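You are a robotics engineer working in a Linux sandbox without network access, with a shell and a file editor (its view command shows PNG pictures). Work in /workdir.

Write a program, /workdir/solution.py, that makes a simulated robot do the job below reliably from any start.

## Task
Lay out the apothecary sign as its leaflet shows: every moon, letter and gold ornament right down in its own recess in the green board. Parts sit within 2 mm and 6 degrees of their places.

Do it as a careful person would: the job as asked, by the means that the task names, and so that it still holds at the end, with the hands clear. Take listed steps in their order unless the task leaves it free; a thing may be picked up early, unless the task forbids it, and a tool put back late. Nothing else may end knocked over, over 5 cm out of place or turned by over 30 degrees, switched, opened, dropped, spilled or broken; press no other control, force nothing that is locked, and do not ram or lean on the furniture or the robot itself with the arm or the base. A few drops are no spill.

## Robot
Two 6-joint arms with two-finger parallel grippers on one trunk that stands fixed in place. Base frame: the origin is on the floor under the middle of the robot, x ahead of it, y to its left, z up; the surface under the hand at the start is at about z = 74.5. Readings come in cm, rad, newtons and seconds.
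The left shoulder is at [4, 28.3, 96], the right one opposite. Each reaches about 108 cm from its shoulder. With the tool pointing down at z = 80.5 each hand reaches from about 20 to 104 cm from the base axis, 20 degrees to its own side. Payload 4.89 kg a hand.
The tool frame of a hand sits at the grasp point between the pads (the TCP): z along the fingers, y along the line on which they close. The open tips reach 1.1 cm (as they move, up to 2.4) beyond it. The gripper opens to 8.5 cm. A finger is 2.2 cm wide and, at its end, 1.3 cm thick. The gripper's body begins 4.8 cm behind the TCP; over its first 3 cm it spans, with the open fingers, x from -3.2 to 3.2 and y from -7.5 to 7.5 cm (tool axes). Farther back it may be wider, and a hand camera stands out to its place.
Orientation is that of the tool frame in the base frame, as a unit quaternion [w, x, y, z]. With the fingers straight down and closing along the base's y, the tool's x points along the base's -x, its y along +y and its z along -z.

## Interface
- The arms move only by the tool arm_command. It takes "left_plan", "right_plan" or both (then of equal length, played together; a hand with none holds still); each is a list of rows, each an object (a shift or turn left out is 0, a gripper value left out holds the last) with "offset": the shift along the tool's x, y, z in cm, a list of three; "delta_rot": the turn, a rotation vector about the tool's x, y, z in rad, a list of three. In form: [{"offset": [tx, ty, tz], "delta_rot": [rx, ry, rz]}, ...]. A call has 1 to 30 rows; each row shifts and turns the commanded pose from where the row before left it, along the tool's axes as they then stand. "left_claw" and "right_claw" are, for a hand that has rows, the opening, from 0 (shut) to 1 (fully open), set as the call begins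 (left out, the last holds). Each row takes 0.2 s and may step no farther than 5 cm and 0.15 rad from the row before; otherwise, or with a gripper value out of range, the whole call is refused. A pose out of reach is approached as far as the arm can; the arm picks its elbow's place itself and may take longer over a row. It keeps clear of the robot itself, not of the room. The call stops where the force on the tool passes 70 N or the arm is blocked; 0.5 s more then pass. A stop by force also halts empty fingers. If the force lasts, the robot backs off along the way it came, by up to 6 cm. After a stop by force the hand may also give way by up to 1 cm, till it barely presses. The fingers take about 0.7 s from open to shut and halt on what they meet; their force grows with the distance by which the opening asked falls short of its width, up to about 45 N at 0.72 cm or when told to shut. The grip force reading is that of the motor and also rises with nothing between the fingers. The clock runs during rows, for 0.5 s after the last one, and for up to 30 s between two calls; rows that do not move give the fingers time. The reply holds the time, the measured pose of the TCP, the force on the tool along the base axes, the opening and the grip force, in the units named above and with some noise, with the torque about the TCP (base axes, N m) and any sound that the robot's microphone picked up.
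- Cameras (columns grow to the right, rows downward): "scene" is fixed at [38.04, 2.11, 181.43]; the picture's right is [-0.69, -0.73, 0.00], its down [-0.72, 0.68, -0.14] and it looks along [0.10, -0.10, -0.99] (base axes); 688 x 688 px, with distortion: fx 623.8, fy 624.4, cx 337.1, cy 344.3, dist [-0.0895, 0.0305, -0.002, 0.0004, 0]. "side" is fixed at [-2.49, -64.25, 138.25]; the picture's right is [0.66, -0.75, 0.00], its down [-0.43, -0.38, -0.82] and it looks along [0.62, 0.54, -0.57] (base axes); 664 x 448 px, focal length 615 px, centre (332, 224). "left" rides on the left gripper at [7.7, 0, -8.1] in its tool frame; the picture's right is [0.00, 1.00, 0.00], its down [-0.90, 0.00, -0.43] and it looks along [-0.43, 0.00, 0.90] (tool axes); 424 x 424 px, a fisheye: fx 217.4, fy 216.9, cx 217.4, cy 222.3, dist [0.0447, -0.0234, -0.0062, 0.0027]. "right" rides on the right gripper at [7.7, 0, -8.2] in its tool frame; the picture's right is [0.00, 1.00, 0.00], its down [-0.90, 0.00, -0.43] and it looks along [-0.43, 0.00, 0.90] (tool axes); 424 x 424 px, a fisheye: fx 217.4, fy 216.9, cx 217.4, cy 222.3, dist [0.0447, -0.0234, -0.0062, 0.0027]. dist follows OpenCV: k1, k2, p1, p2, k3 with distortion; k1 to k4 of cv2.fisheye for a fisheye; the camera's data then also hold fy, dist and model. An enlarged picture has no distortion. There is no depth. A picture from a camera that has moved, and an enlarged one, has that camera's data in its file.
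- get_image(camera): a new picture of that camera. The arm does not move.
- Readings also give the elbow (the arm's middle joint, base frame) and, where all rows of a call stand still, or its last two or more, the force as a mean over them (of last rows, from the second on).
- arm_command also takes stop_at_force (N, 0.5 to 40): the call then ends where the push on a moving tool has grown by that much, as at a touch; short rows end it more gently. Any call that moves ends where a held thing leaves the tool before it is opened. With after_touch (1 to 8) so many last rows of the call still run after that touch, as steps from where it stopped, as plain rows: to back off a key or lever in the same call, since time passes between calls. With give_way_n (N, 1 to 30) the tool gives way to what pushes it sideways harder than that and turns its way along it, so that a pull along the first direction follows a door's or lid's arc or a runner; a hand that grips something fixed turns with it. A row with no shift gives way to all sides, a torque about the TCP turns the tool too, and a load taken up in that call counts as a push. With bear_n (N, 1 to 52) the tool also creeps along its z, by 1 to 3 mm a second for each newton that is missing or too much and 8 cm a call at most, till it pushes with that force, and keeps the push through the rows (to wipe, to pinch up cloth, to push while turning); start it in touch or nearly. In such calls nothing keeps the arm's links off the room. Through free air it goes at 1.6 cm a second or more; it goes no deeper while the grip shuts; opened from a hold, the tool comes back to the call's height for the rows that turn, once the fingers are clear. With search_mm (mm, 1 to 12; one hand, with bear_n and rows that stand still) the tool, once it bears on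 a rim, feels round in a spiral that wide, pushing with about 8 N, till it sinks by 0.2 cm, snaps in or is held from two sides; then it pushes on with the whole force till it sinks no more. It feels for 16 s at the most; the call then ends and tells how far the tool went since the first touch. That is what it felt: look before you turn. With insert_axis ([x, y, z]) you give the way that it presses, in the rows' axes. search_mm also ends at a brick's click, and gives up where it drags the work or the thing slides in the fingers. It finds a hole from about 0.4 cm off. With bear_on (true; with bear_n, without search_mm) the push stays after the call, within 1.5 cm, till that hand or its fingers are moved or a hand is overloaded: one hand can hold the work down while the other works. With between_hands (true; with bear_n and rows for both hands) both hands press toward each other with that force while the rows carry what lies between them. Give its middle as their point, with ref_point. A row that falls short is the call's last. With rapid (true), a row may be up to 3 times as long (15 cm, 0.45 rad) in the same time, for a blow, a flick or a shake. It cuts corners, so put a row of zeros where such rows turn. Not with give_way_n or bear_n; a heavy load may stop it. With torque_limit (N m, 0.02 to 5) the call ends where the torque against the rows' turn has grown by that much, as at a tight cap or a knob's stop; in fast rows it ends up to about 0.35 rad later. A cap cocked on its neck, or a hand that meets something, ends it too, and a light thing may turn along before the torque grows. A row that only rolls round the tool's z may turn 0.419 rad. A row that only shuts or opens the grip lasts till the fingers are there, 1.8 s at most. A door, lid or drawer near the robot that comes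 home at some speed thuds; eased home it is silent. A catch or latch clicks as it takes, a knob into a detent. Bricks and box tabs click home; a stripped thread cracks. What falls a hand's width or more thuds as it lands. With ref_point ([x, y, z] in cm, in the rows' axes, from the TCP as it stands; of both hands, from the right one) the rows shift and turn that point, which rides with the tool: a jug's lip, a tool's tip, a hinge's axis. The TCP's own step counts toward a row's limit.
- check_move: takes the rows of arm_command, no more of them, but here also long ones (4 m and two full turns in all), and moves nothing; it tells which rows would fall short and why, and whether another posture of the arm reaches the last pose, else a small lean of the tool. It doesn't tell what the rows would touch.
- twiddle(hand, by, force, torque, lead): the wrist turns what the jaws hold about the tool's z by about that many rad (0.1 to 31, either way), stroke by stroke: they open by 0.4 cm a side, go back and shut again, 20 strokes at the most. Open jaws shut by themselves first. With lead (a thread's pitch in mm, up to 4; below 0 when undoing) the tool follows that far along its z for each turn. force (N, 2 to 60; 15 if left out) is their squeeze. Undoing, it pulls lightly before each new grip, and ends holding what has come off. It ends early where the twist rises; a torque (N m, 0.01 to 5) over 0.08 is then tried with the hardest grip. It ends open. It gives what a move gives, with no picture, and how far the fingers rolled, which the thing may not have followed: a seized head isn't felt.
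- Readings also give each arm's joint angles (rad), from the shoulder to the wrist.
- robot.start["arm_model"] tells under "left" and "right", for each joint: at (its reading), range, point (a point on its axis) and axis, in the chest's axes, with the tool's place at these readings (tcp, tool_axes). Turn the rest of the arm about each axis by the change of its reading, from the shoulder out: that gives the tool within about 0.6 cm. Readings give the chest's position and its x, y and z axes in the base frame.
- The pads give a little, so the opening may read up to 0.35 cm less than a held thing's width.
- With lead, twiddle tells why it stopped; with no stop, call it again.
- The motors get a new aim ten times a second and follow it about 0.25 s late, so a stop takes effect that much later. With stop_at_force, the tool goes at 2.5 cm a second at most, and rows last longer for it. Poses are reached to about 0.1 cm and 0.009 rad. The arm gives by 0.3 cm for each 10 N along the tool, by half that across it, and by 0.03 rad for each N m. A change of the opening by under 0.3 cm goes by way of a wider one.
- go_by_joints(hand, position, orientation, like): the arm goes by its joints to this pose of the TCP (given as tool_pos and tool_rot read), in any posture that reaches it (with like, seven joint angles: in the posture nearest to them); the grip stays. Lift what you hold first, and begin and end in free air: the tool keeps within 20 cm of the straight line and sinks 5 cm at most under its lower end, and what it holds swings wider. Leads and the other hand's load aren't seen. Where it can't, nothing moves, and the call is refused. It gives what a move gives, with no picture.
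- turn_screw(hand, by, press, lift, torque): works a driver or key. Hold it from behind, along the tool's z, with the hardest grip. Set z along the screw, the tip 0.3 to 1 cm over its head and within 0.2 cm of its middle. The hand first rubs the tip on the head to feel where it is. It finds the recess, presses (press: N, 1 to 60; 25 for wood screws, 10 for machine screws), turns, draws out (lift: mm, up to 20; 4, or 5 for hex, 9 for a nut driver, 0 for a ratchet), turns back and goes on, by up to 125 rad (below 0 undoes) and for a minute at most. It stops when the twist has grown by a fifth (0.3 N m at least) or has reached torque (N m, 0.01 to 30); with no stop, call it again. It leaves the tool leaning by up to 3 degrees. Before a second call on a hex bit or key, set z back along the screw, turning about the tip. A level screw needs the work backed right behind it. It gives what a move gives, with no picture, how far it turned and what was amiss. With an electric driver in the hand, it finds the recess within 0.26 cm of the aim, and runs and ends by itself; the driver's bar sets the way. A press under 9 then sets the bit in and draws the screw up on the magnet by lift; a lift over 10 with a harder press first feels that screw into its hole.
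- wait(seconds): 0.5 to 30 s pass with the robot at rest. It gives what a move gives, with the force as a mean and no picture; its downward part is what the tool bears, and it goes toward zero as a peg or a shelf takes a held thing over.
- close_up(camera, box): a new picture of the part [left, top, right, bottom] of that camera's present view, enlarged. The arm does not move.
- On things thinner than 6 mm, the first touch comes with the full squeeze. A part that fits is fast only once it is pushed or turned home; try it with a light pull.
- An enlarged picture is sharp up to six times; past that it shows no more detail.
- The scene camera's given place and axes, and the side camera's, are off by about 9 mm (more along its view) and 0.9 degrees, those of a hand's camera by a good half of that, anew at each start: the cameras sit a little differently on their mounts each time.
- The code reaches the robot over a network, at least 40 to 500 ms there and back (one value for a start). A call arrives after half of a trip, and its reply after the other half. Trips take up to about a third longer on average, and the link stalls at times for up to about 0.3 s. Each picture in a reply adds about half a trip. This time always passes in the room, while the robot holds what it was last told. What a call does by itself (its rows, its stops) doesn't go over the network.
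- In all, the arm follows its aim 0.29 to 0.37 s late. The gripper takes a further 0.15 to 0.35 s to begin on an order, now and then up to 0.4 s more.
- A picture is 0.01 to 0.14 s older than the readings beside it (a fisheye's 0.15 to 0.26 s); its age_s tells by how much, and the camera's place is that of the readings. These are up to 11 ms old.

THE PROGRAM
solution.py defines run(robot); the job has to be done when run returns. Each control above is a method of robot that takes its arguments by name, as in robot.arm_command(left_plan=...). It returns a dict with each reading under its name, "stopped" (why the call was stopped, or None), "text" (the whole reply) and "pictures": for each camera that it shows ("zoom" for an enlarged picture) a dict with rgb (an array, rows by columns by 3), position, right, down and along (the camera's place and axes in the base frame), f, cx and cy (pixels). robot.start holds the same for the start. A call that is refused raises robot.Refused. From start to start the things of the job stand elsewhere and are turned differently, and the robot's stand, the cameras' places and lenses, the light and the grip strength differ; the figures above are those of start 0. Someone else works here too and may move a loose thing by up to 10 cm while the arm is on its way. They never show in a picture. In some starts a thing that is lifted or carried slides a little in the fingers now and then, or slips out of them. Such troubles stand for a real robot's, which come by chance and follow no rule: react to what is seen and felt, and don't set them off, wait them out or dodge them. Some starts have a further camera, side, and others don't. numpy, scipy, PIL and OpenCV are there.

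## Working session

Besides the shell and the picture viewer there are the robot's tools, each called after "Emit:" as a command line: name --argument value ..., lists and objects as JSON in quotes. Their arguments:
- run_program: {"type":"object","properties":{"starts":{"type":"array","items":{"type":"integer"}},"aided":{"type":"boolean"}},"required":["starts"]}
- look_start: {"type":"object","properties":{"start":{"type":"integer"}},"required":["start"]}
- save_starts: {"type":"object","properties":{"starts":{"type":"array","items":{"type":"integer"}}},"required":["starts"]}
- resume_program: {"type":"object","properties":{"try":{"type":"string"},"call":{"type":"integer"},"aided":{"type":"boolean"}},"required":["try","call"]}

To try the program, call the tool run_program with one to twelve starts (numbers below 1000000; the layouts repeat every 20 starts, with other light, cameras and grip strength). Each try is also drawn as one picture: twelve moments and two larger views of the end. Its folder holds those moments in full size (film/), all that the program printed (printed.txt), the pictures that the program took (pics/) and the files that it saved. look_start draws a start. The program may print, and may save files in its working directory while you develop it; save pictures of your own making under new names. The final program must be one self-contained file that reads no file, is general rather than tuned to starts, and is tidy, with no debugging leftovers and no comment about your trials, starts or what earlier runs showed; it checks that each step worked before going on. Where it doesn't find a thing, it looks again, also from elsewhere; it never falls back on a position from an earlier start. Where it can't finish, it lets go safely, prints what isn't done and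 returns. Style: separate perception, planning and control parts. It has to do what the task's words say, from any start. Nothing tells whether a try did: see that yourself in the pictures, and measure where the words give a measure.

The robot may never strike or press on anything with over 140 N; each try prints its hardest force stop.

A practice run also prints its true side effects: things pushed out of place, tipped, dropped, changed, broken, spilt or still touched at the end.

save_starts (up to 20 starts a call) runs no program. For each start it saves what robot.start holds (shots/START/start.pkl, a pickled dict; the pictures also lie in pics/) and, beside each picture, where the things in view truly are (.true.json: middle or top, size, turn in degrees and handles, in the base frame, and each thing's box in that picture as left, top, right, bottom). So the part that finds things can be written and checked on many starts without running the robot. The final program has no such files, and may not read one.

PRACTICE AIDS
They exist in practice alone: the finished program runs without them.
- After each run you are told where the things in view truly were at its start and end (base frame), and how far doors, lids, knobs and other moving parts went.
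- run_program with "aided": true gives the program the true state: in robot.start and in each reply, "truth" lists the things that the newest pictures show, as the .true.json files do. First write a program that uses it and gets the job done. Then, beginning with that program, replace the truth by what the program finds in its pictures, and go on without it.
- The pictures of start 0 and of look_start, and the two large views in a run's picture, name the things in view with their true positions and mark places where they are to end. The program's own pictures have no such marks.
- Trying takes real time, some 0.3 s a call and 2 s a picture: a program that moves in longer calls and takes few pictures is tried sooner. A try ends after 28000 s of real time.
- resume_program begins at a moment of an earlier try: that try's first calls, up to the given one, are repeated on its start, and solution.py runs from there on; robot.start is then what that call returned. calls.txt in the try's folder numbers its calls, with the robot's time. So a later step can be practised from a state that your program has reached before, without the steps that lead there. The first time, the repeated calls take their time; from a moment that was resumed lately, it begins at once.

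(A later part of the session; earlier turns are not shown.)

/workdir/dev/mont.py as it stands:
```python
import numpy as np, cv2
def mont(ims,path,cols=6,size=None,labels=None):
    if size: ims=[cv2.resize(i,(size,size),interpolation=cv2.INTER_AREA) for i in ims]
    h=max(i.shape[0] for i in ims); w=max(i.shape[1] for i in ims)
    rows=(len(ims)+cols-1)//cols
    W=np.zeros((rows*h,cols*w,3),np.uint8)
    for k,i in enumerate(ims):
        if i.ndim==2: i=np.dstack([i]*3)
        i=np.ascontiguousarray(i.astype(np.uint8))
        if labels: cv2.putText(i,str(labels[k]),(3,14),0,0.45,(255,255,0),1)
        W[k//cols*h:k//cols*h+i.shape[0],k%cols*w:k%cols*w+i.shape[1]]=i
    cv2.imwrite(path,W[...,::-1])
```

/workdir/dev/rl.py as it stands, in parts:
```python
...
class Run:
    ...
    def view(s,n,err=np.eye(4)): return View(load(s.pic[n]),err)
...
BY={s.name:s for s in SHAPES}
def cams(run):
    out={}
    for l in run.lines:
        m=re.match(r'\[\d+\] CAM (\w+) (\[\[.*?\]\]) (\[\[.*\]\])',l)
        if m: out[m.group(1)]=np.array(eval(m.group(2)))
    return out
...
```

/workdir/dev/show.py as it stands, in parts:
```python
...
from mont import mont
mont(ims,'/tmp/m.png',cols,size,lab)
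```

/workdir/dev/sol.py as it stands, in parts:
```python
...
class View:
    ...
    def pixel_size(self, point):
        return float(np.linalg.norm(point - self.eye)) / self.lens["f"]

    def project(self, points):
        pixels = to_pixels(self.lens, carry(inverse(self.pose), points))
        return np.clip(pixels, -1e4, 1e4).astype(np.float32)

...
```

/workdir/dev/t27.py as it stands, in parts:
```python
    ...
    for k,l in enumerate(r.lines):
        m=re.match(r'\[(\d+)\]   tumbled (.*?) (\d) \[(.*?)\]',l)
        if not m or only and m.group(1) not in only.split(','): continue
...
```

```bash
cd /workdir; ls runs | grep 023; for d in runs/023_*; do echo == $d; grep -a 'SAMPLE\|tumbled\|NO FLING\|EXAMINE' $d/printed.txt | sed "s/, 'board'.*//" | cut -c1-330; done
```

```text
023_start0
023_start12
023_start3
023_start4
023_start5
023_start8
== runs/023_start0
[107]   tumbled thin crescent 6 [ 62.63 -16.2   76.82] (62.81 -16.85 77.00 y76.4 t93.6) 0.52 (63.75 -15.99 76.84 y60.4 t81.0) 0.43 (62.66 -16.78 77.14 y7.1 t100.6) 0.37
[107]   EXAMINE True right thin crescent [ 62.63 -16.2   76.3 ] (62.81 -16.85 77.00 y76.4 t93.6)
[107] SAMPLE {'shape': 'thin crescent', 'truth': {'name': 'thin crescent moon', 'centre': [63.0, -16.6, 76.3], 'size': [1.2, 3.7, 1.3], 'yaw': 42.0, 'tilt': 0, 'foot_top_z': [75.6, 76.9]}, 'good': False
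[131]   tumbled crescent 6 [64.63 -8.25 76.82] (64.74 -7.72 75.61 y-133.7 t0.5) 0.88 (66.19 -7.10 76.32 y-88.3 t82.1) 0.36 (64.97 -7.66 76.56 y-71.7 t93.4) 0.34
[131]   EXAMINE True right crescent [64.63 -8.25 76.2 ] (64.74 -7.72 75.61 y-133.7 t0.5)
[131] SAMPLE {'shape': 'crescent', 'truth': {'name': 'crescent moon', 'centre': [64.7, -7.7, 76.2], 'size': [1.6, 4.1, 1.3], 'yaw': -134.0, 'tilt': 180, 'foot_top_z': [75.6, 76.9]}, 'good': True
[154]   tumbled crescent 6 [57.81 -8.99 76.82] (59.05 -10.47 76.27 y-17.8 t76.7) 0.41 (57.48 -9.61 77.03 y-4.7 t92.2) 0.30 (59.17 -10.09 76.36 y-50.5 t74.2) 0.26
[154]   EXAMINE True right crescent [57.81 -8.99 76.4 ] (59.05 -10.47 76.27 y-17.8 t76.7)
[154] SAMPLE {'shape': 'crescent', 'truth': {'name': 'crescent moon', 'centre': [57.8, -9.4, 76.4], 'size': [1.6, 4.1, 1.3], 'yaw': -124.0, 'tilt': 90, 'foot_top_z': [75.6, 77.2]}, 'good': False
[179]   tumbled thick crescent 6 [ 58.95 -13.36  76.82] (58.82 -13.09 75.62 y88.1 t0.3) 0.91 (58.77 -13.79 77.37 y7.5 t89.7) 0.22 (58.85 -13.77 77.34 y15.5 t88.9) 0.21
[179]   EXAMINE True right thick crescent [ 58.95 -13.36  76.2 ] (58.82 -13.09 75.62 y88.1 t0.3)
[179] SAMPLE {'shape': 'thick crescent', 'truth': {'name': 'thick crescent moon', 'centre': [58.8, -13.0, 76.2], 'size': [1.9, 4.3, 1.3], 'yaw': 88.0, 'tilt': 0, 'foot_top_z': [75.6, 76.9]}, 'good': True
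[201]   tumbled thick crescent 6 [ 64.86 -13.27  76.82] (64.65 -13.18 75.63 y152.3 t0.7) 0.88 (64.19 -12.78 77.26 y-84.7 t84.4) 0.41 (64.15 -12.79 77.28 y-77.9 t84.6) 0.40
[201]   EXAMINE True right thick crescent [ 64.86 -13.27  76.2 ] (64.65 -13.18 75.63 y152.3 t0.7)
[201] SAMPLE {'shape': 'thick crescent', 'truth': {'name': 'thick crescent moon', 'centre': [64.7, -13.1, 76.2], 'size': [1.9, 4.3, 1.3], 'yaw': 152.0, 'tilt': 180, 'foot_top_z': [75.6, 76.9]}, 'good': True
[226]   tumbled letter F 6 [ 58.93 -14.21  76.82] (58.01 -14.06 76.91 y-117.0 t179.7) 0.87 (58.02 -14.06 76.91 y-117.0 t179.5) 0.85 (57.55 -14.22 77.16 y-75.3 t92.4) 0.11
[226]   EXAMINE True right letter F [ 58.93 -14.21  76.2 ] (58.01 -14.06 76.91 y-117.0 t179.7)
[226] SAMPLE {'shape': 'letter F', 'truth': {'name': 'sign letter f', 'centre': [58.0, -14.0, 76.2], 'size': [2.5, 3.3, 1.3], 'yaw': -117.0, 'tilt': 180, 'foot_top_z': [75.6, 76.9]}, 'good': True
== runs/023_start12
[112]   tumbled thin crescent 6 [67.2   2.46 76.82] (67.12 2.02 75.58 y113.7 t4.0) 0.71 (67.11 2.02 75.58 y113.6 t4.1) 0.71 (67.12 2.02 75.58 y113.7 t4.1) 0.71
[112]   EXAMINE True left thin crescent [67.2   2.46 76.2 ] (67.12 2.02 75.58 y113.7 t4.0)
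[112] SAMPLE {'shape': 'thin crescent', 'truth': {'name': 'thin crescent moon', 'centre': [67.1, 2.1, 76.2], 'size': [1.2, 3.7, 1.3], 'yaw': 115.0, 'tilt': 180, 'foot_top_z': [75.6, 76.9]}, 'good': True
[134]   tumbled thin crescent 6 [59.94  1.79 76.82] (60.23 1.40 76.22 y-149.4 t89.9) 0.51 (60.23 1.40 76.22 y-157.3 t89.9) 0.51 (60.30 1.43 76.23 y-166.9 t88.9) 0.36
[134]   EXAMINE True left thin crescent [59.94  1.79 76.2 ] (60.23 1.40 76.22 y-149.4 t89.9)
[134] SAMPLE {'shape': 'thin crescent', 'truth': {'name': 'thin crescent moon', 'centre': [60.3, 2.0, 76.2], 'size': [1.2, 3.7, 1.3], 'yaw': 178.0, 'tilt': 90, 'foot_top_z': [75.6, 76.8]}, 'good': True
[156]   tumbled thin crescent 6 [60.23  1.4  76.82] (60.19 2.44 76.21 y-1.5 t90.0) 0.52 (60.08 1.14 76.21 y2.7 t90.1) 0.51 (60.08 1.14 76.22 y8.3 t90.1) 0.51
[156]   EXAMINE True left thin crescent [60.23  1.4  76.22] (60.19 2.44 76.21 y-1.5 t90.0)
[182]   tumbled crescent 6 [68.28  4.34 76.82] (68.38 4.10 75.59 y-167.5 t0.4) 0.85 (68.38 4.10 75.59 y-167.5 t0.4) 0.85 (68.38 4.10 75.59 y-167.5 t0.4) 0.85
[182]   EXAMINE True left crescent [68.28  4.34 76.2 ] (68.38 4.10 75.59 y-167.5 t0.4)
[182] SAMPLE {'shape': 'crescent', 'truth': {'name': 'crescent moon', 'centre': [68.4, 4.1, 76.2], 'size': [1.6, 4.1, 1.3], 'yaw': -167.0, 'tilt': 180, 'foot_top_z': [75.6, 76.9]}, 'good': True
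[204]   tumbled crescent 6 [67.47 11.44 76.82] (66.91 13.77 78.57 y-126.7 t70.5) 0.24 (66.40 12.32 76.79 y-134.3 t55.0) 0.21 (69.05 9.38 76.23 y92.8 t95.2) 0.11
[204]   EXAMINE False left crescent [67.47 11.44 76.3 ] (67.00 11.20 74.52 y0.0 t0.0)
[204] SAMPLE {'shape': 'crescent', 'truth': {'name': 'crescent moon', 'centre': [67.0, 11.2, 76.3], 'size': [1.6, 4.1, 1.3], 'yaw': -138.0, 'tilt': 116, 'foot_top_z': [74.8, 77.9]}, 'good': False
[229]   tumbled thick crescent 6 [68.38  3.64 76.82] (68.44 3.73 75.62 y9.4 t0.6) 0.83 (68.44 3.73 75.62 y9.4 t0.6) 0.83 (67.80 4.17 77.35 y70.3 t87.4) 0.42
[229]   EXAMINE True left thick crescent [68.38  3.64 76.3 ] (68.44 3.73 75.62 y9.4 t0.6)
[229] SAMPLE {'shape': 'thick crescent', 'truth': {'name': 'thick crescent moon', 'centre': [68.5, 3.7, 76.3], 'size': [1.9, 4.3, 1.3], 'yaw': 10.0, 'tilt': 180, 'foot_top_z': [75.6, 76.9]}, 'good': True
[251]   tumbled thick crescent 6 [60.05  0.21 76.82] (59.81 0.66 75.79 y69.5 t41.0) 0.83 (59.81 0.66 75.79 y69.4 t41.0) 0.83 (59.81 0.66 75.79 y69.5 t41.0) 0.83
[251]   EXAMINE True left thick crescent [60.05  0.21 76.3 ] (59.81 0.66 75.79 y69.5 t41.0)
[251] SAMPLE {'shape': 'thick crescent', 'truth': {'name': 'thick crescent moon', 'centre': [59.8, 0.2, 76.3], 'size': [1.9, 4.3, 1.3], 'yaw': 70.0, 'tilt': 139, 'foot_top_z': [74.8, 77.7]}, 'good': True
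[284]   tumbled letter F 6 [66.12 16.52 76.82] (66.76 16.64 76.89 y78.4 t179.7) 0.77 (66.77 16.63 76.88 y78.5 t179.6) 0.76 (66.77 16.63 76.89 y78.4 t179.8) 0.76
[284]   EXAMINE True left letter F [66.12 16.52 76.3 ] (66.76 16.64 76.89 y78.4 t179.7)
[284] SAMPLE {'shape': 'letter F', 'truth': {'name': 'sign letter f', 'centre': [66.8, 16.6, 76.3], 'size': [2.5, 3.3, 1.3], 'yaw': 79.0, 'tilt': 180, 'foot_top_z': [75.6, 76.9]}, 'good': True
== runs/023_start3
[108]   tumbled thin crescent 6 [51.56 -8.68 76.79] (53.02 -10.03 76.13 y-159.7 t85.0) 0.30 (52.74 -9.61 76.55 y-171.4 t78.0) 0.20 (51.67 -9.33 79.01 y164.4 t94.4) 0.18
[108]   EXAMINE False right thin crescent [51.56 -8.68 76.2 ] (52.10 -8.40 74.49 y0.0 t0.0)
[108] SAMPLE {'shape': 'thin crescent', 'truth': {'name': 'thin crescent moon', 'centre': [52.1, -8.4, 76.2], 'size': [1.2, 3.7, 1.3], 'yaw': 151.0, 'tilt': 0, 'foot_top_z': [75.6, 76.9]}, 'good': False
[133]   tumbled crescent 6 [57.6  -2.82 76.79] (58.21 -2.82 77.02 y60.1 t88.2) 0.23 (57.71 -2.40 76.26 y75.8 t93.9) 0.22 (59.13 -2.57 76.11 y84.1 t83.1) 0.21
[133]   EXAMINE False right crescent [57.6  -2.82 76.3 ] (57.40 -2.30 74.49 y0.0 t0.0)
[133] SAMPLE {'shape': 'crescent', 'truth': {'name': 'crescent moon', 'centre': [57.4, -2.3, 76.3], 'size': [1.6, 4.1, 1.3], 'yaw': 77.0, 'tilt': 180, 'foot_top_z': [75.6, 76.9]}, 'good': False
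[158]   tumbled thick crescent 6 [54.18  0.81 76.79] (54.87 0.24 76.53 y-3.8 t90.2) 0.62 (54.87 0.24 76.53 y-4.7 t90.2) 0.61 (54.10 1.29 76.53 y-9.8 t89.7) 0.61
[158]   EXAMINE True left thick crescent [54.18  0.81 76.6 ] (54.87 0.24 76.53 y-3.8 t90.2)
[158] SAMPLE {'shape': 'thick crescent', 'truth': {'name': 'thick crescent moon', 'centre': [54.4, 0.8, 76.6], 'size': [1.9, 4.3, 1.3], 'yaw': -142.0, 'tilt': 90, 'foot_top_z': [75.6, 77.5]}, 'good': True
[189]   tumbled thick crescent 6 [50.27 28.1  75.79] (50.20 28.76 75.44 y16.5 t90.1) 0.55 (50.20 28.76 75.44 y-22.0 t89.9) 0.55 (50.22 27.46 75.44 y17.1 t90.0) 0.55
[189]   EXAMINE True left thick crescent [50.27 28.1  75.89] (50.20 28.76 75.44 y16.5 t90.1)
[213]   tumbled letter F 6 [49.55 -5.34 76.79] (49.65 -5.49 75.64 y-110.9 t0.3) 0.90 (49.65 -5.49 75.64 y-110.9 t0.4) 0.90 (49.65 -5.49 75.64 y-110.9 t0.3) 0.90
[213]   EXAMINE True right letter F [49.55 -5.34 76.2 ] (49.65 -5.49 75.64 y-110.9 t0.3)
[213] SAMPLE {'shape': 'letter F', 'truth': {'name': 'sign letter f', 'centre': [49.6, -5.5, 76.2], 'size': [2.5, 3.3, 1.3], 'yaw': -111.0, 'tilt': 0, 'foot_top_z': [75.6, 76.9]}, 'good': True
[218] NO FLING
== runs/023_start4
[107]   tumbled thin crescent 6 [59.53  1.38 76.82] (59.61 0.66 75.96 y-54.8 t87.5) 0.41 (58.87 1.70 76.00 y-56.0 t92.2) 0.41 (59.57 0.73 76.13 y138.3 t90.9) 0.39
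[107]   EXAMINE True left thin crescent [59.53  1.38 76.2 ] (59.61 0.66 75.96 y-54.8 t87.5)
[107] SAMPLE {'shape': 'thin crescent', 'truth': {'name': 'thin crescent moon', 'centre': [59.1, 1.3, 76.2], 'size': [1.2, 3.7, 1.3], 'yaw': -139.0, 'tilt': 90, 'foot_top_z': [75.6, 76.8]}, 'good': True
[129]   tumbled thin crescent 6 [59.61  0.66 76.82] (58.72 1.37 76.14 y-88.9 t92.4) 0.39 (59.67 0.48 76.09 y-95.5 t87.7) 0.39 (59.68 0.48 76.07 y-84.3 t87.2) 0.38
[129]   EXAMINE True left thin crescent [59.61  0.66 75.96] (58.72 1.37 76.14 y-88.9 t92.4)
[156]   tumbled crescent 6 [60.74  2.65 76.82] (60.21 2.24 75.71 y-152.7 t44.6) 0.73 (60.21 2.24 75.71 y-152.7 t44.6) 0.73 (60.21 2.24 75.71 y-152.7 t44.6) 0.73
[156]   EXAMINE True left crescent [60.74  2.65 76.1 ] (60.21 2.24 75.71 y-152.7 t44.6)
[156] SAMPLE {'shape': 'crescent', 'truth': {'name': 'crescent moon', 'centre': [60.4, 2.7, 76.1], 'size': [1.6, 4.1, 1.3], 'yaw': -150.0, 'tilt': 136, 'foot_top_z': [74.8, 77.5]}, 'good': True
[191]   tumbled crescent 6 [50.1  -9.37 76.82] (49.95 -9.49 75.60 y51.5 t0.6) 0.92 (49.60 -9.56 77.00 y114.7 t88.5) 0.42 (50.36 -8.85 77.18 y-4.1 t87.1) 0.33
[191]   EXAMINE True right crescent [50.1  -9.37 76.2 ] (49.95 -9.49 75.60 y51.5 t0.6)
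[191] SAMPLE {'shape': 'crescent', 'truth': {'name': 'crescent moon', 'centre': [49.9, -9.5, 76.2], 'size': [1.6, 4.1, 1.3], 'yaw': 51.0, 'tilt': 0, 'foot_top_z': [75.6, 76.9]}, 'good': True
[213]   tumbled crescent 6 [65.3   0.8  76.82] (65.39 0.89 75.06 y-41.1 t0.1) 0.83 (66.13 0.44 76.55 y-99.6 t87.5) 0.41 (64.45 0.90 76.98 y-108.6 t87.8) 0.34
[213]   EXAMINE True left crescent [65.3  0.8 75.7] (65.39 0.89 75.06 y-41.1 t0.1)
[213] SAMPLE {'shape': 'crescent', 'truth': {'name': 'crescent moon', 'centre': [65.3, 0.9, 75.7], 'size': [1.6, 4.1, 1.3], 'yaw': -41.0, 'tilt': 0, 'foot_top_z': [75.1, 76.4]}, 'good': True
[237]   tumbled crescent 6 [49.64 -9.2  76.82] (49.72 -9.68 75.62 y-84.8 t0.2) 0.92 (48.03 -10.40 78.40 y-52.5 t81.9) 0.31 (49.51 -8.76 77.31 y158.6 t93.0) 0.30
[237]   EXAMINE True right crescent [49.64 -9.2  76.3 ] (49.72 -9.68 75.62 y-84.8 t0.2)
[237] SAMPLE {'shape': 'crescent', 'truth': {'name': 'crescent moon', 'centre': [49.7, -9.7, 76.3], 'size': [1.6, 4.1, 1.3], 'yaw': -85.0, 'tilt': 0, 'foot_top_z': [75.6, 76.9]}, 'good': True
[263]   tumbled thick crescent 6 [59.79  3.28 76.82] (59.97 3.16 75.57 y-79.6 t0.2) 0.89 (59.97 3.16 75.57 y-79.6 t0.2) 0.89 (59.97 3.16 75.57 y-79.6 t0.2) 0.89
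[263]   EXAMINE True left thick crescent [59.79  3.28 76.2 ] (59.97 3.16 75.57 y-79.6 t0.2)
[263] SAMPLE {'shape': 'thick crescent', 'truth': {'name': 'thick crescent moon', 'centre': [59.9, 3.2, 76.2], 'size': [1.9, 4.3, 1.3], 'yaw': -80.0, 'tilt': 0, 'foot_top_z': [75.6, 76.9]}, 'good': True
[285]   tumbled thick crescent 6 [56.23  9.38 76.82] (57.07 8.71 76.36 y105.1 t80.0) 0.22 (56.39 9.25 76.79 y166.4 t70.2) 0.21 (55.22 9.50 77.47 y100.5 t96.1) 0.15
[285]   EXAMINE False left thick crescent [56.23  9.38 76.5 ] (55.90 9.60 74.52 y0.0 t0.0)
[285] SAMPLE {'shape': 'thick crescent', 'truth': {'name': 'thick crescent moon', 'centre': [55.9, 9.6, 76.5], 'size': [1.9, 4.3, 1.3], 'yaw': -30.0, 'tilt': 65, 'foot_top_z': [75.3, 77.8]}, 'good': False
[310]   tumbled letter F 6 [ 47.85 -11.17  76.82] (48.26 -11.09 76.28 y50.3 t35.6) 0.85 (48.26 -11.09 76.28 y50.3 t35.6) 0.85 (48.26 -11.09 76.29 y50.3 t35.6) 0.85
[310]   EXAMINE True right letter F [ 47.85 -11.17  76.8 ] (48.26 -11.09 76.28 y50.3 t35.6)
[310] SAMPLE {'shape': 'letter F', 'truth': {'name': 'sign letter f', 'centre': [48.0, -11.4, 76.8], 'size': [2.5, 3.3, 1.3], 'yaw': 50.0, 'tilt': 36, 'foot_top_z': [75.5, 78.1]}, 'good': True
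[344]   tumbled letter F 6 [58.03 13.13 76.82] (57.84 12.80 75.56 y-134.7 t0.1) 0.89 (57.84 12.80 75.56 y-134.7 t0.1) 0.89 (57.84 12.80 75.56 y-134.7 t0.1) 0.89
[344]   EXAMINE True left letter F [58.03 13.13 76.3 ] (57.84 12.80 75.56 y-134.7 t0.1)
[344] SAMPLE {'shape': 'letter F', 'truth': {'name': 'sign letter f', 'centre': [57.8, 12.8, 76.3], 'size': [2.5, 3.3, 1.3], 'yaw': -135.0, 'tilt': 0, 'foot_top_z': [75.6, 76.9]}, 'good': True
== runs/023_start5
[71]   tumbled letter I 6 [66.44 -8.27 76.83] (66.30 -7.71 75.64 y54.8 t0.3) 0.87 (66.30 -7.71 75.64 y54.8 t0.3) 0.87 (66.30 -7.71 75.64 y54.8 t0.3) 0.87
[71]   EXAMINE True right letter I [66.44 -8.27 74.53] (66.30 -7.71 75.64 y54.8 t0.3)
[136]   tumbled thin crescent 6 [58.79 -5.13 76.83] (58.88 -4.72 75.73 y-91.5 t41.9) 0.71 (58.92 -4.74 75.75 y-91.2 t41.6) 0.64 (59.44 -4.52 76.37 y-87.0 t66.4) 0.35
[136]   EXAMINE True right thin crescent [58.79 -5.13 76.2 ] (58.88 -4.72 75.73 y-91.5 t41.9)
[136] SAMPLE {'shape': 'thin crescent', 'truth': {'name': 'thin crescent moon', 'centre': [59.0, -5.2, 76.2], 'size': [1.2, 3.7, 1.3], 'yaw': -91.0, 'tilt': 44, 'foot_top_z': [75.0, 77.3]}, 'good': True
[158]   tumbled thin crescent 6 [58.88 -4.72 76.83] (58.37 -4.31 75.21 y-76.9 t45.3) 0.08 (58.29 -4.40 75.19 y-70.0 t38.1) 0.05 (59.32 -4.70 73.83 y149.4 t93.1) 0.05
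[158]   EXAMINE False right thin crescent [58.88 -4.72 75.73] (58.88 -4.72 75.73 y-91.5 t41.9)
[175]   tumbled thin crescent 6 [58.57 -5.23 76.83] (58.09 -4.39 75.12 y-65.1 t36.4) 0.14 (58.09 -6.08 77.42 y-91.6 t74.1) 0.13 (58.56 -4.92 76.70 y112.6 t53.6) 0.12
[175]   EXAMINE False right thin crescent [58.57 -5.23 75.93] (58.88 -4.72 75.73 y-91.5 t41.9)
[199]   tumbled crescent 6 [ 61.34 -12.65  76.83] (61.26 -12.66 75.63 y34.0 t1.1) 0.91 (61.26 -12.66 75.63 y34.0 t1.0) 0.91 (61.26 -12.66 75.63 y34.0 t1.1) 0.91
[199]   EXAMINE True right crescent [ 61.34 -12.65  76.2 ] (61.26 -12.66 75.63 y34.0 t1.1)
[199] SAMPLE {'shape': 'crescent', 'truth': {'name': 'crescent moon', 'centre': [61.2, -12.8, 76.2], 'size': [1.6, 4.1, 1.3], 'yaw': 34.0, 'tilt': 0, 'foot_top_z': [75.6, 76.9]}, 'good': True
[221]   tumbled crescent 6 [66.19  3.8  76.83] (65.90 4.32 75.65 y15.0 t1.3) 0.85 (65.90 4.32 75.65 y15.1 t1.3) 0.85 (65.90 4.32 75.65 y15.1 t1.3) 0.85
[221]   EXAMINE True left crescent [66.19  3.8  76.2 ] (65.90 4.32 75.65 y15.0 t1.3)
[221] SAMPLE {'shape': 'crescent', 'truth': {'name': 'crescent moon', 'centre': [65.9, 4.2, 76.2], 'size': [1.6, 4.1, 1.3], 'yaw': 15.0, 'tilt': 0, 'foot_top_z': [75.6, 76.9]}, 'good': True
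[245]   tumbled crescent 6 [67.58  8.6  76.83] (67.90 9.42 76.94 y138.5 t84.4) 0.39 (67.90 9.43 76.95 y139.5 t84.4) 0.38 (67.99 9.39 76.69 y116.6 t75.4) 0.35
[245]   EXAMINE True left crescent [67.58  8.6  76.4 ] (67.90 9.42 76.94 y138.5 t84.4)
[245] SAMPLE {'shape': 'crescent', 'truth': {'name': 'crescent moon', 'centre': [67.7, 8.2, 76.4], 'size': [1.6, 4.1, 1.3], 'yaw': -170.0, 'tilt': 87, 'foot_top_z': [75.3, 77.5]}, 'good': False
[269]   tumbled thick crescent 6 [65.39  5.69 76.83] (65.21 5.44 75.65 y130.4 t0.1) 0.92 (65.21 5.44 75.66 y130.4 t0.2) 0.92 (65.21 5.44 75.66 y130.4 t0.2) 0.92
[269]   EXAMINE True left thick crescent [65.39  5.69 76.2 ] (65.21 5.44 75.65 y130.4 t0.1)
[269] SAMPLE {'shape': 'thick crescent', 'truth': {'name': 'thick crescent moon', 'centre': [65.2, 5.3, 76.2], 'size': [1.9, 4.3, 1.3], 'yaw': 130.0, 'tilt': 0, 'foot_top_z': [75.6, 76.9]}, 'good': True
[291]   tumbled thick crescent 6 [64.13 -4.37 76.83] (64.48 -3.99 75.61 y-85.3 t0.1) 0.84 (64.48 -3.99 75.61 y-85.3 t0.1) 0.84 (64.51 -4.01 75.62 y-86.6 t2.4) 0.81
[291]   EXAMINE True right thick crescent [64.13 -4.37 76.2 ] (64.48 -3.99 75.61 y-85.3 t0.1)
[291] SAMPLE {'shape': 'thick crescent', 'truth': {'name': 'thick crescent moon', 'centre': [64.5, -4.1, 76.2], 'size': [1.9, 4.3, 1.3], 'yaw': -85.0, 'tilt': 0, 'foot_top_z': [75.6, 76.9]}, 'good': True
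[317]   tumbled letter F 6 [64.76  3.25 76.83] (64.92 3.55 75.66 y-36.9 t0.1) 0.88 (64.92 3.55 75.66 y-36.9 t0.1) 0.88 (64.92 3.55 75.66 y-36.9 t0.1) 0.88
[317]   EXAMINE True left letter F [64.76  3.25 76.2 ] (64.92 3.55 75.66 y-36.9 t0.1)
[317] SAMPLE {'shape': 'letter F', 'truth': {'name': 'sign letter f', 'centre': [64.9, 3.4, 76.2], 'size': [2.5, 3.3, 1.3], 'yaw': -37.0, 'tilt': 0, 'foot_top_z': [75.6, 76.9]}, 'good': True
[339]   tumbled letter F 6 [68.96 -8.65 76.83] (68.25 -8.59 75.68 y34.9 t1.1) 0.88 (68.86 -8.31 77.26 y88.9 t84.2) 0.32 (69.08 -8.31 77.04 y86.8 t83.2) 0.29
[339]   EXAMINE True right letter F [68.96 -8.65 76.2 ] (68.25 -8.59 75.68 y34.9 t1.1)
[339] SAMPLE {'shape': 'letter F', 'truth': {'name': 'sign letter f', 'centre': [68.2, -8.7, 76.2], 'size': [2.5, 3.3, 1.3], 'yaw': 35.0, 'tilt': 0, 'foot_top_z': [75.6, 76.9]}, 'good': True
== runs/023_start8
[108]   tumbled thin crescent 6 [48.13 32.14 75.84] (44.69 32.56 74.00 y-154.9 t91.3) 0.28 (44.67 32.55 73.97 y-158.4 t90.1) 0.27 (45.05 32.97 73.48 y176.8 t71.4) 0.25
[108]   EXAMINE False left thin crescent [48.13 32.14 75.1 ] (47.90 31.80 74.54 y0.0 t0.0)
[108] SAMPLE {'shape': 'thin crescent', 'truth': {'name': 'thin crescent moon', 'centre': [47.9, 31.8, 75.1], 'size': [1.2, 3.7, 1.3], 'yaw': 104.0, 'tilt': 90, 'foot_top_z': [74.5, 75.7]}, 'good': False
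[133]   tumbled crescent 6 [56.37 -5.92 76.84] (56.76 -6.60 77.34 y-77.3 t96.4) 0.36 (56.50 -6.07 76.32 y123.3 t99.6) 0.35 (57.69 -5.61 76.11 y123.4 t80.3) 0.35
[133]   EXAMINE True right crescent [56.37 -5.92 76.2 ] (56.76 -6.60 77.34 y-77.3 t96.4)
[133] SAMPLE {'shape': 'crescent', 'truth': {'name': 'crescent moon', 'centre': [56.0, -6.2, 76.2], 'size': [1.6, 4.1, 1.3], 'yaw': 161.0, 'tilt': 180, 'foot_top_z': [75.6, 76.9]}, 'good': False
[160]   tumbled thick crescent 6 [47.7   9.74 76.84] (47.67 10.10 75.41 y148.9 t7.4) 0.75 (47.88 9.51 77.52 y27.6 t96.3) 0.49 (47.92 9.53 77.52 y-10.0 t99.2) 0.45
[160]   EXAMINE True left thick crescent [47.7   9.74 76.  ] (47.67 10.10 75.41 y148.9 t7.4)
[160] SAMPLE {'shape': 'thick crescent', 'truth': {'name': 'thick crescent moon', 'centre': [47.6, 10.0, 76.0], 'size': [1.9, 4.3, 1.3], 'yaw': 149.0, 'tilt': 11, 'foot_top_z': [75.0, 77.1]}, 'good': True
[182]   tumbled thick crescent 6 [ 53.8  -10.77  76.84] (53.84 -10.95 75.65 y115.2 t0.4) 0.87 (53.84 -10.95 75.65 y115.1 t0.4) 0.87 (53.84 -10.95 75.65 y115.1 t0.4) 0.87
[182]   EXAMINE True right thick crescent [ 53.8  -10.77  76.2 ] (53.84 -10.95 75.65 y115.2 t0.4)
[182] SAMPLE {'shape': 'thick crescent', 'truth': {'name': 'thick crescent moon', 'centre': [53.8, -10.9, 76.2], 'size': [1.9, 4.3, 1.3], 'yaw': 115.0, 'tilt': 0, 'foot_top_z': [75.6, 76.9]}, 'good': True
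[207]   tumbled letter F 6 [52.17  0.44 76.84] (51.89 0.55 75.61 y-22.9 t0.4) 0.86 (51.89 0.55 75.61 y-22.9 t0.4) 0.86 (51.89 0.55 75.61 y-22.9 t0.4) 0.86
[207]   EXAMINE True left letter F [52.17  0.44 76.3 ] (51.89 0.55 75.61 y-22.9 t0.4)
[207] SAMPLE {'shape': 'letter F', 'truth': {'name': 'sign letter f', 'centre': [51.9, 0.6, 76.3], 'size': [2.5, 3.3, 1.3], 'yaw': -23.0, 'tilt': 0, 'foot_top_z': [75.6, 76.9]}, 'good': True
[229]   tumbled letter F 6 [48.04 -4.55 76.84] (48.06 -4.20 75.65 y-161.9 t0.4) 0.85 (48.07 -4.20 75.65 y-161.8 t0.5) 0.85 (48.07 -4.20 75.65 y-161.8 t0.5) 0.85
[229]   EXAMINE True right letter F [48.04 -4.55 76.2 ] (48.06 -4.20 75.65 y-161.9 t0.4)
[229] SAMPLE {'shape': 'letter F', 'truth': {'name': 'sign letter f', 'centre': [48.0, -4.2, 76.2], 'size': [2.5, 3.3, 1.3], 'yaw': -162.0, 'tilt': 0, 'foot_top_z': [75.6, 76.9]}, 'good': True
```

```bash
cd /workdir; cat dev/t5.py | head -30; cat dev/show.py; cat > dev/samples.py <<'EOF'
# the examine samples with their truth
from rl import *
def samples(names):
    out=[]
    for name in names:
        r=Run(name); C=cams(r)
        for k,l in enumerate(r.lines):
            m=re.match(r'\[(\d+)\]   tumbled (.*?) (\d) \[(.*?)\]',l)
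            if not m: continue
            n,sh,c,spot=int(m.group(1)),BY[m.group(2)],int(m.group(3)),np.array(m.group(4).split(),float)
            s=[x for x in r.lines[k:k+8] if x.startswith('[%d] SAMPLE'%n)]
            d=eval(s[0].split('SAMPLE',1)[1]) if s else None
            side='left' if spot[1]>0 else 'right'
            out.append(dict(run=r,name=name.replace('023_start','s')+':%d'%n,shape=sh,spot=spot,calls=sorted(x for x in r.pic if x<=n)[-c:],err=C[side],d=d))
    return out
def views_of(s): return [s['run'].view(x,s['err']) for x in s['calls']]
ALL=samples(['023_start%d'%i for i in (0,12,3,4,5,8)])
N={s['name']:s for s in ALL}
EOF
cat > dev/t30.py <<'EOF'
from samples import *
rows=[]
for n in sys.argv[1:]:
    s=N[n]; row=[]
    for v in views_of(s):
        c=np.array(s['d']['truth']['centre']) if s['d'] else s['spot']
        p=v.project(c[None])[0]; h=int(3.2/v.pixel_size(c))
        im=cv2.getRectSubPix(np.uint8(v.lens['rgb']),(2*h,2*h),(float(p[0]),float(p[1])))
        im=cv2.resize(im,(260,260),interpolation=cv2.INTER_AREA); cv2.putText(im,n,(3,14),0,.5,(255,0,0),1); row.append(im)
    while len(row)<6: row.append(row[0]*0)
    rows.append(np.hstack(row))
cv2.imwrite('/tmp/m.png',np.vstack(rows)[...,::-1])
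EOF
python3 dev/t30.py s0:107 s0:154 s12:134 s12:204 s3:108 s3:133
```

```text
from t4 import *
GS=[CREST,LEFT_SCROLL,RIGHT_SCROLL]
def draw(view,pose,model,scale=1,col=(255,0,0),im=None):
    if im is None: im=cv2.resize(np.asarray(view.lens['rgb']),None,fx=scale,fy=scale,interpolation=cv2.INTER_CUBIC)
    pts=model.seen_from(carry(inverse(pose),view.eye))[0]; uv=view.project(carry(pose,pts))
    for u in np.round((uv+.5)*scale-.5).astype(int):
        if 0<=u[0]<im.shape[1] and 0<=u[1]<im.shape[0]: im[u[1],u[0]]=col
    return im
def crop(view,im,pose,scale,half):
    u=((view.project(pose[:3,3]+[0,0,.6])+.5)*scale); return cv2.getRectSubPix(im,(2*half,2*half),(float(u[0]),float(u[1])))
if __name__=='__main__':
  ims=[];lab=[]
  for s in map(int,sys.argv[1:]):
    fs=sorted(glob.glob(f'runs/006_start{s}/pics/*.png')); zs=[View(load(f)) for f in fs if 'zoom' in f]; C=[]
    for v,(x,y) in zip(zs,[(x,y) for x in(45,79) for y in(-45,-15,15,45)]):
        for c in find_parts(v,level(x,y,74.5,0),17,GS): c.v=v; C.append(c)
    for p in sort_out(C,GS,0.0):
        ims.append(crop(p.v,draw(p.v,p.pose,PartEdges(p.shape),2.5,(255,0,255)),p.pose,2.5,150)); lab.append(f'{s} {p.shape.name} {p.likeness:.2f}')
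        print(lab[-1],[(c.shape.name[:6],round(c.likeness,2)) for c in C if c.overlaps(p)])
  mont(ims,'pics/m1.png',cols=6,labels=lab)
from rl import *
# show.py size cols run:call,call ...
size,cols=int(sys.argv[1]),int(sys.argv[2]); ims=[];lab=[]
for a in sys.argv[3:]:
    n,c=a.split(':'); r=Run(n)
    for k in c.split(','):
        k=max(x for x in r.pic if x<=int(k)); ims.append(cv2.imread(r.pic[k])[...,::-1]); lab.append(k)
from mont import mont
mont(ims,'/tmp/m.png',cols,size,lab)
```

View /tmp/m.png

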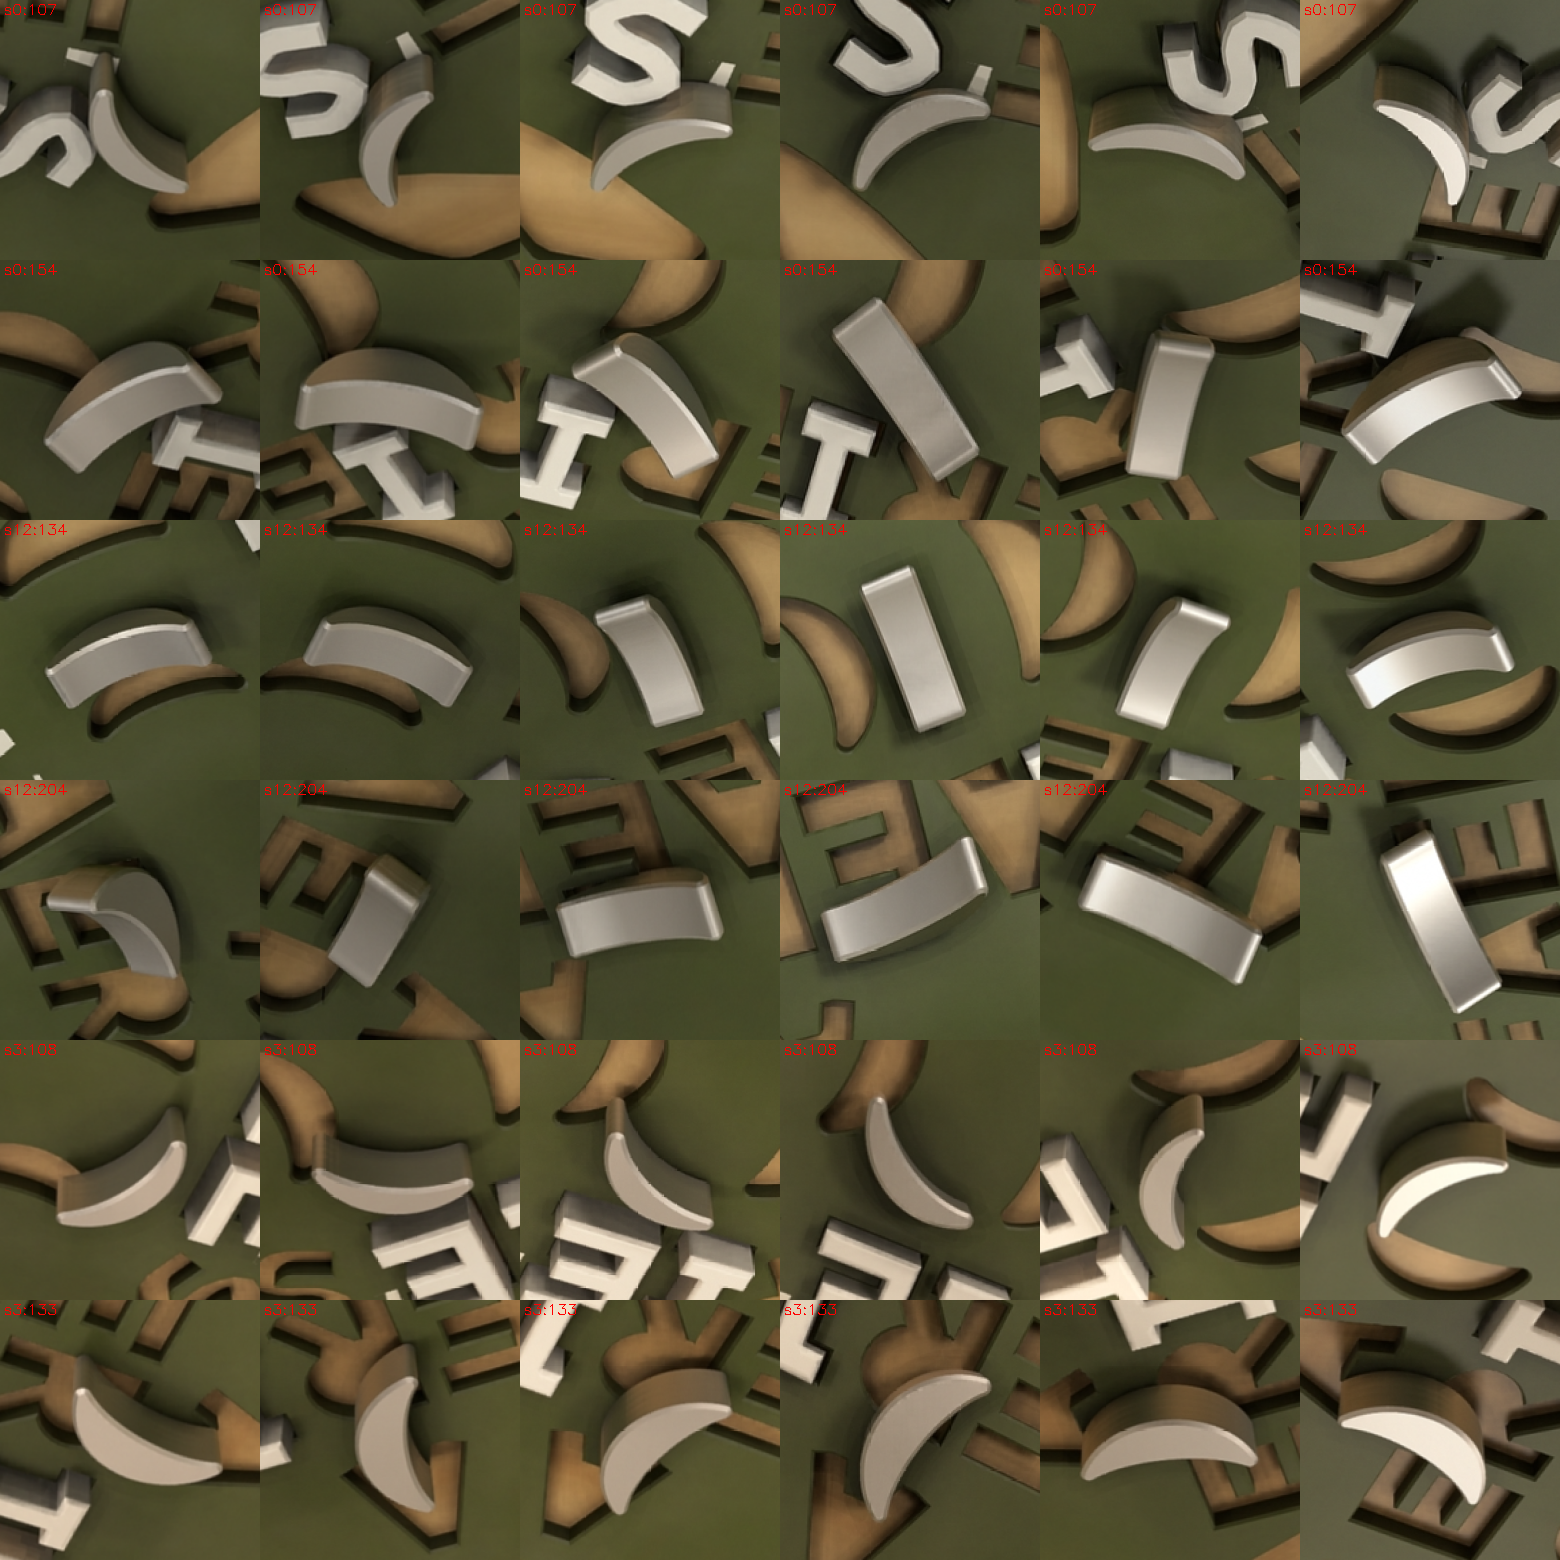

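```bash
cd /workdir; python3 dev/t30.py s4:107 s4:285 s5:158 s5:245 s8:108 s8:133; python3 - <<'EOF'
import cv2,numpy as np,glob
ims=[cv2.resize(cv2.imread(glob.glob(f'shots/{i}/pics/*scene.png')[0]),(300,300),interpolation=cv2.INTER_AREA) for i in range(20)]
cv2.imwrite('/tmp/m2.png',np.vstack([np.hstack(ims[i*5:i*5+5]) for i in range(4)]))
EOF
```

```text
(no output)
```

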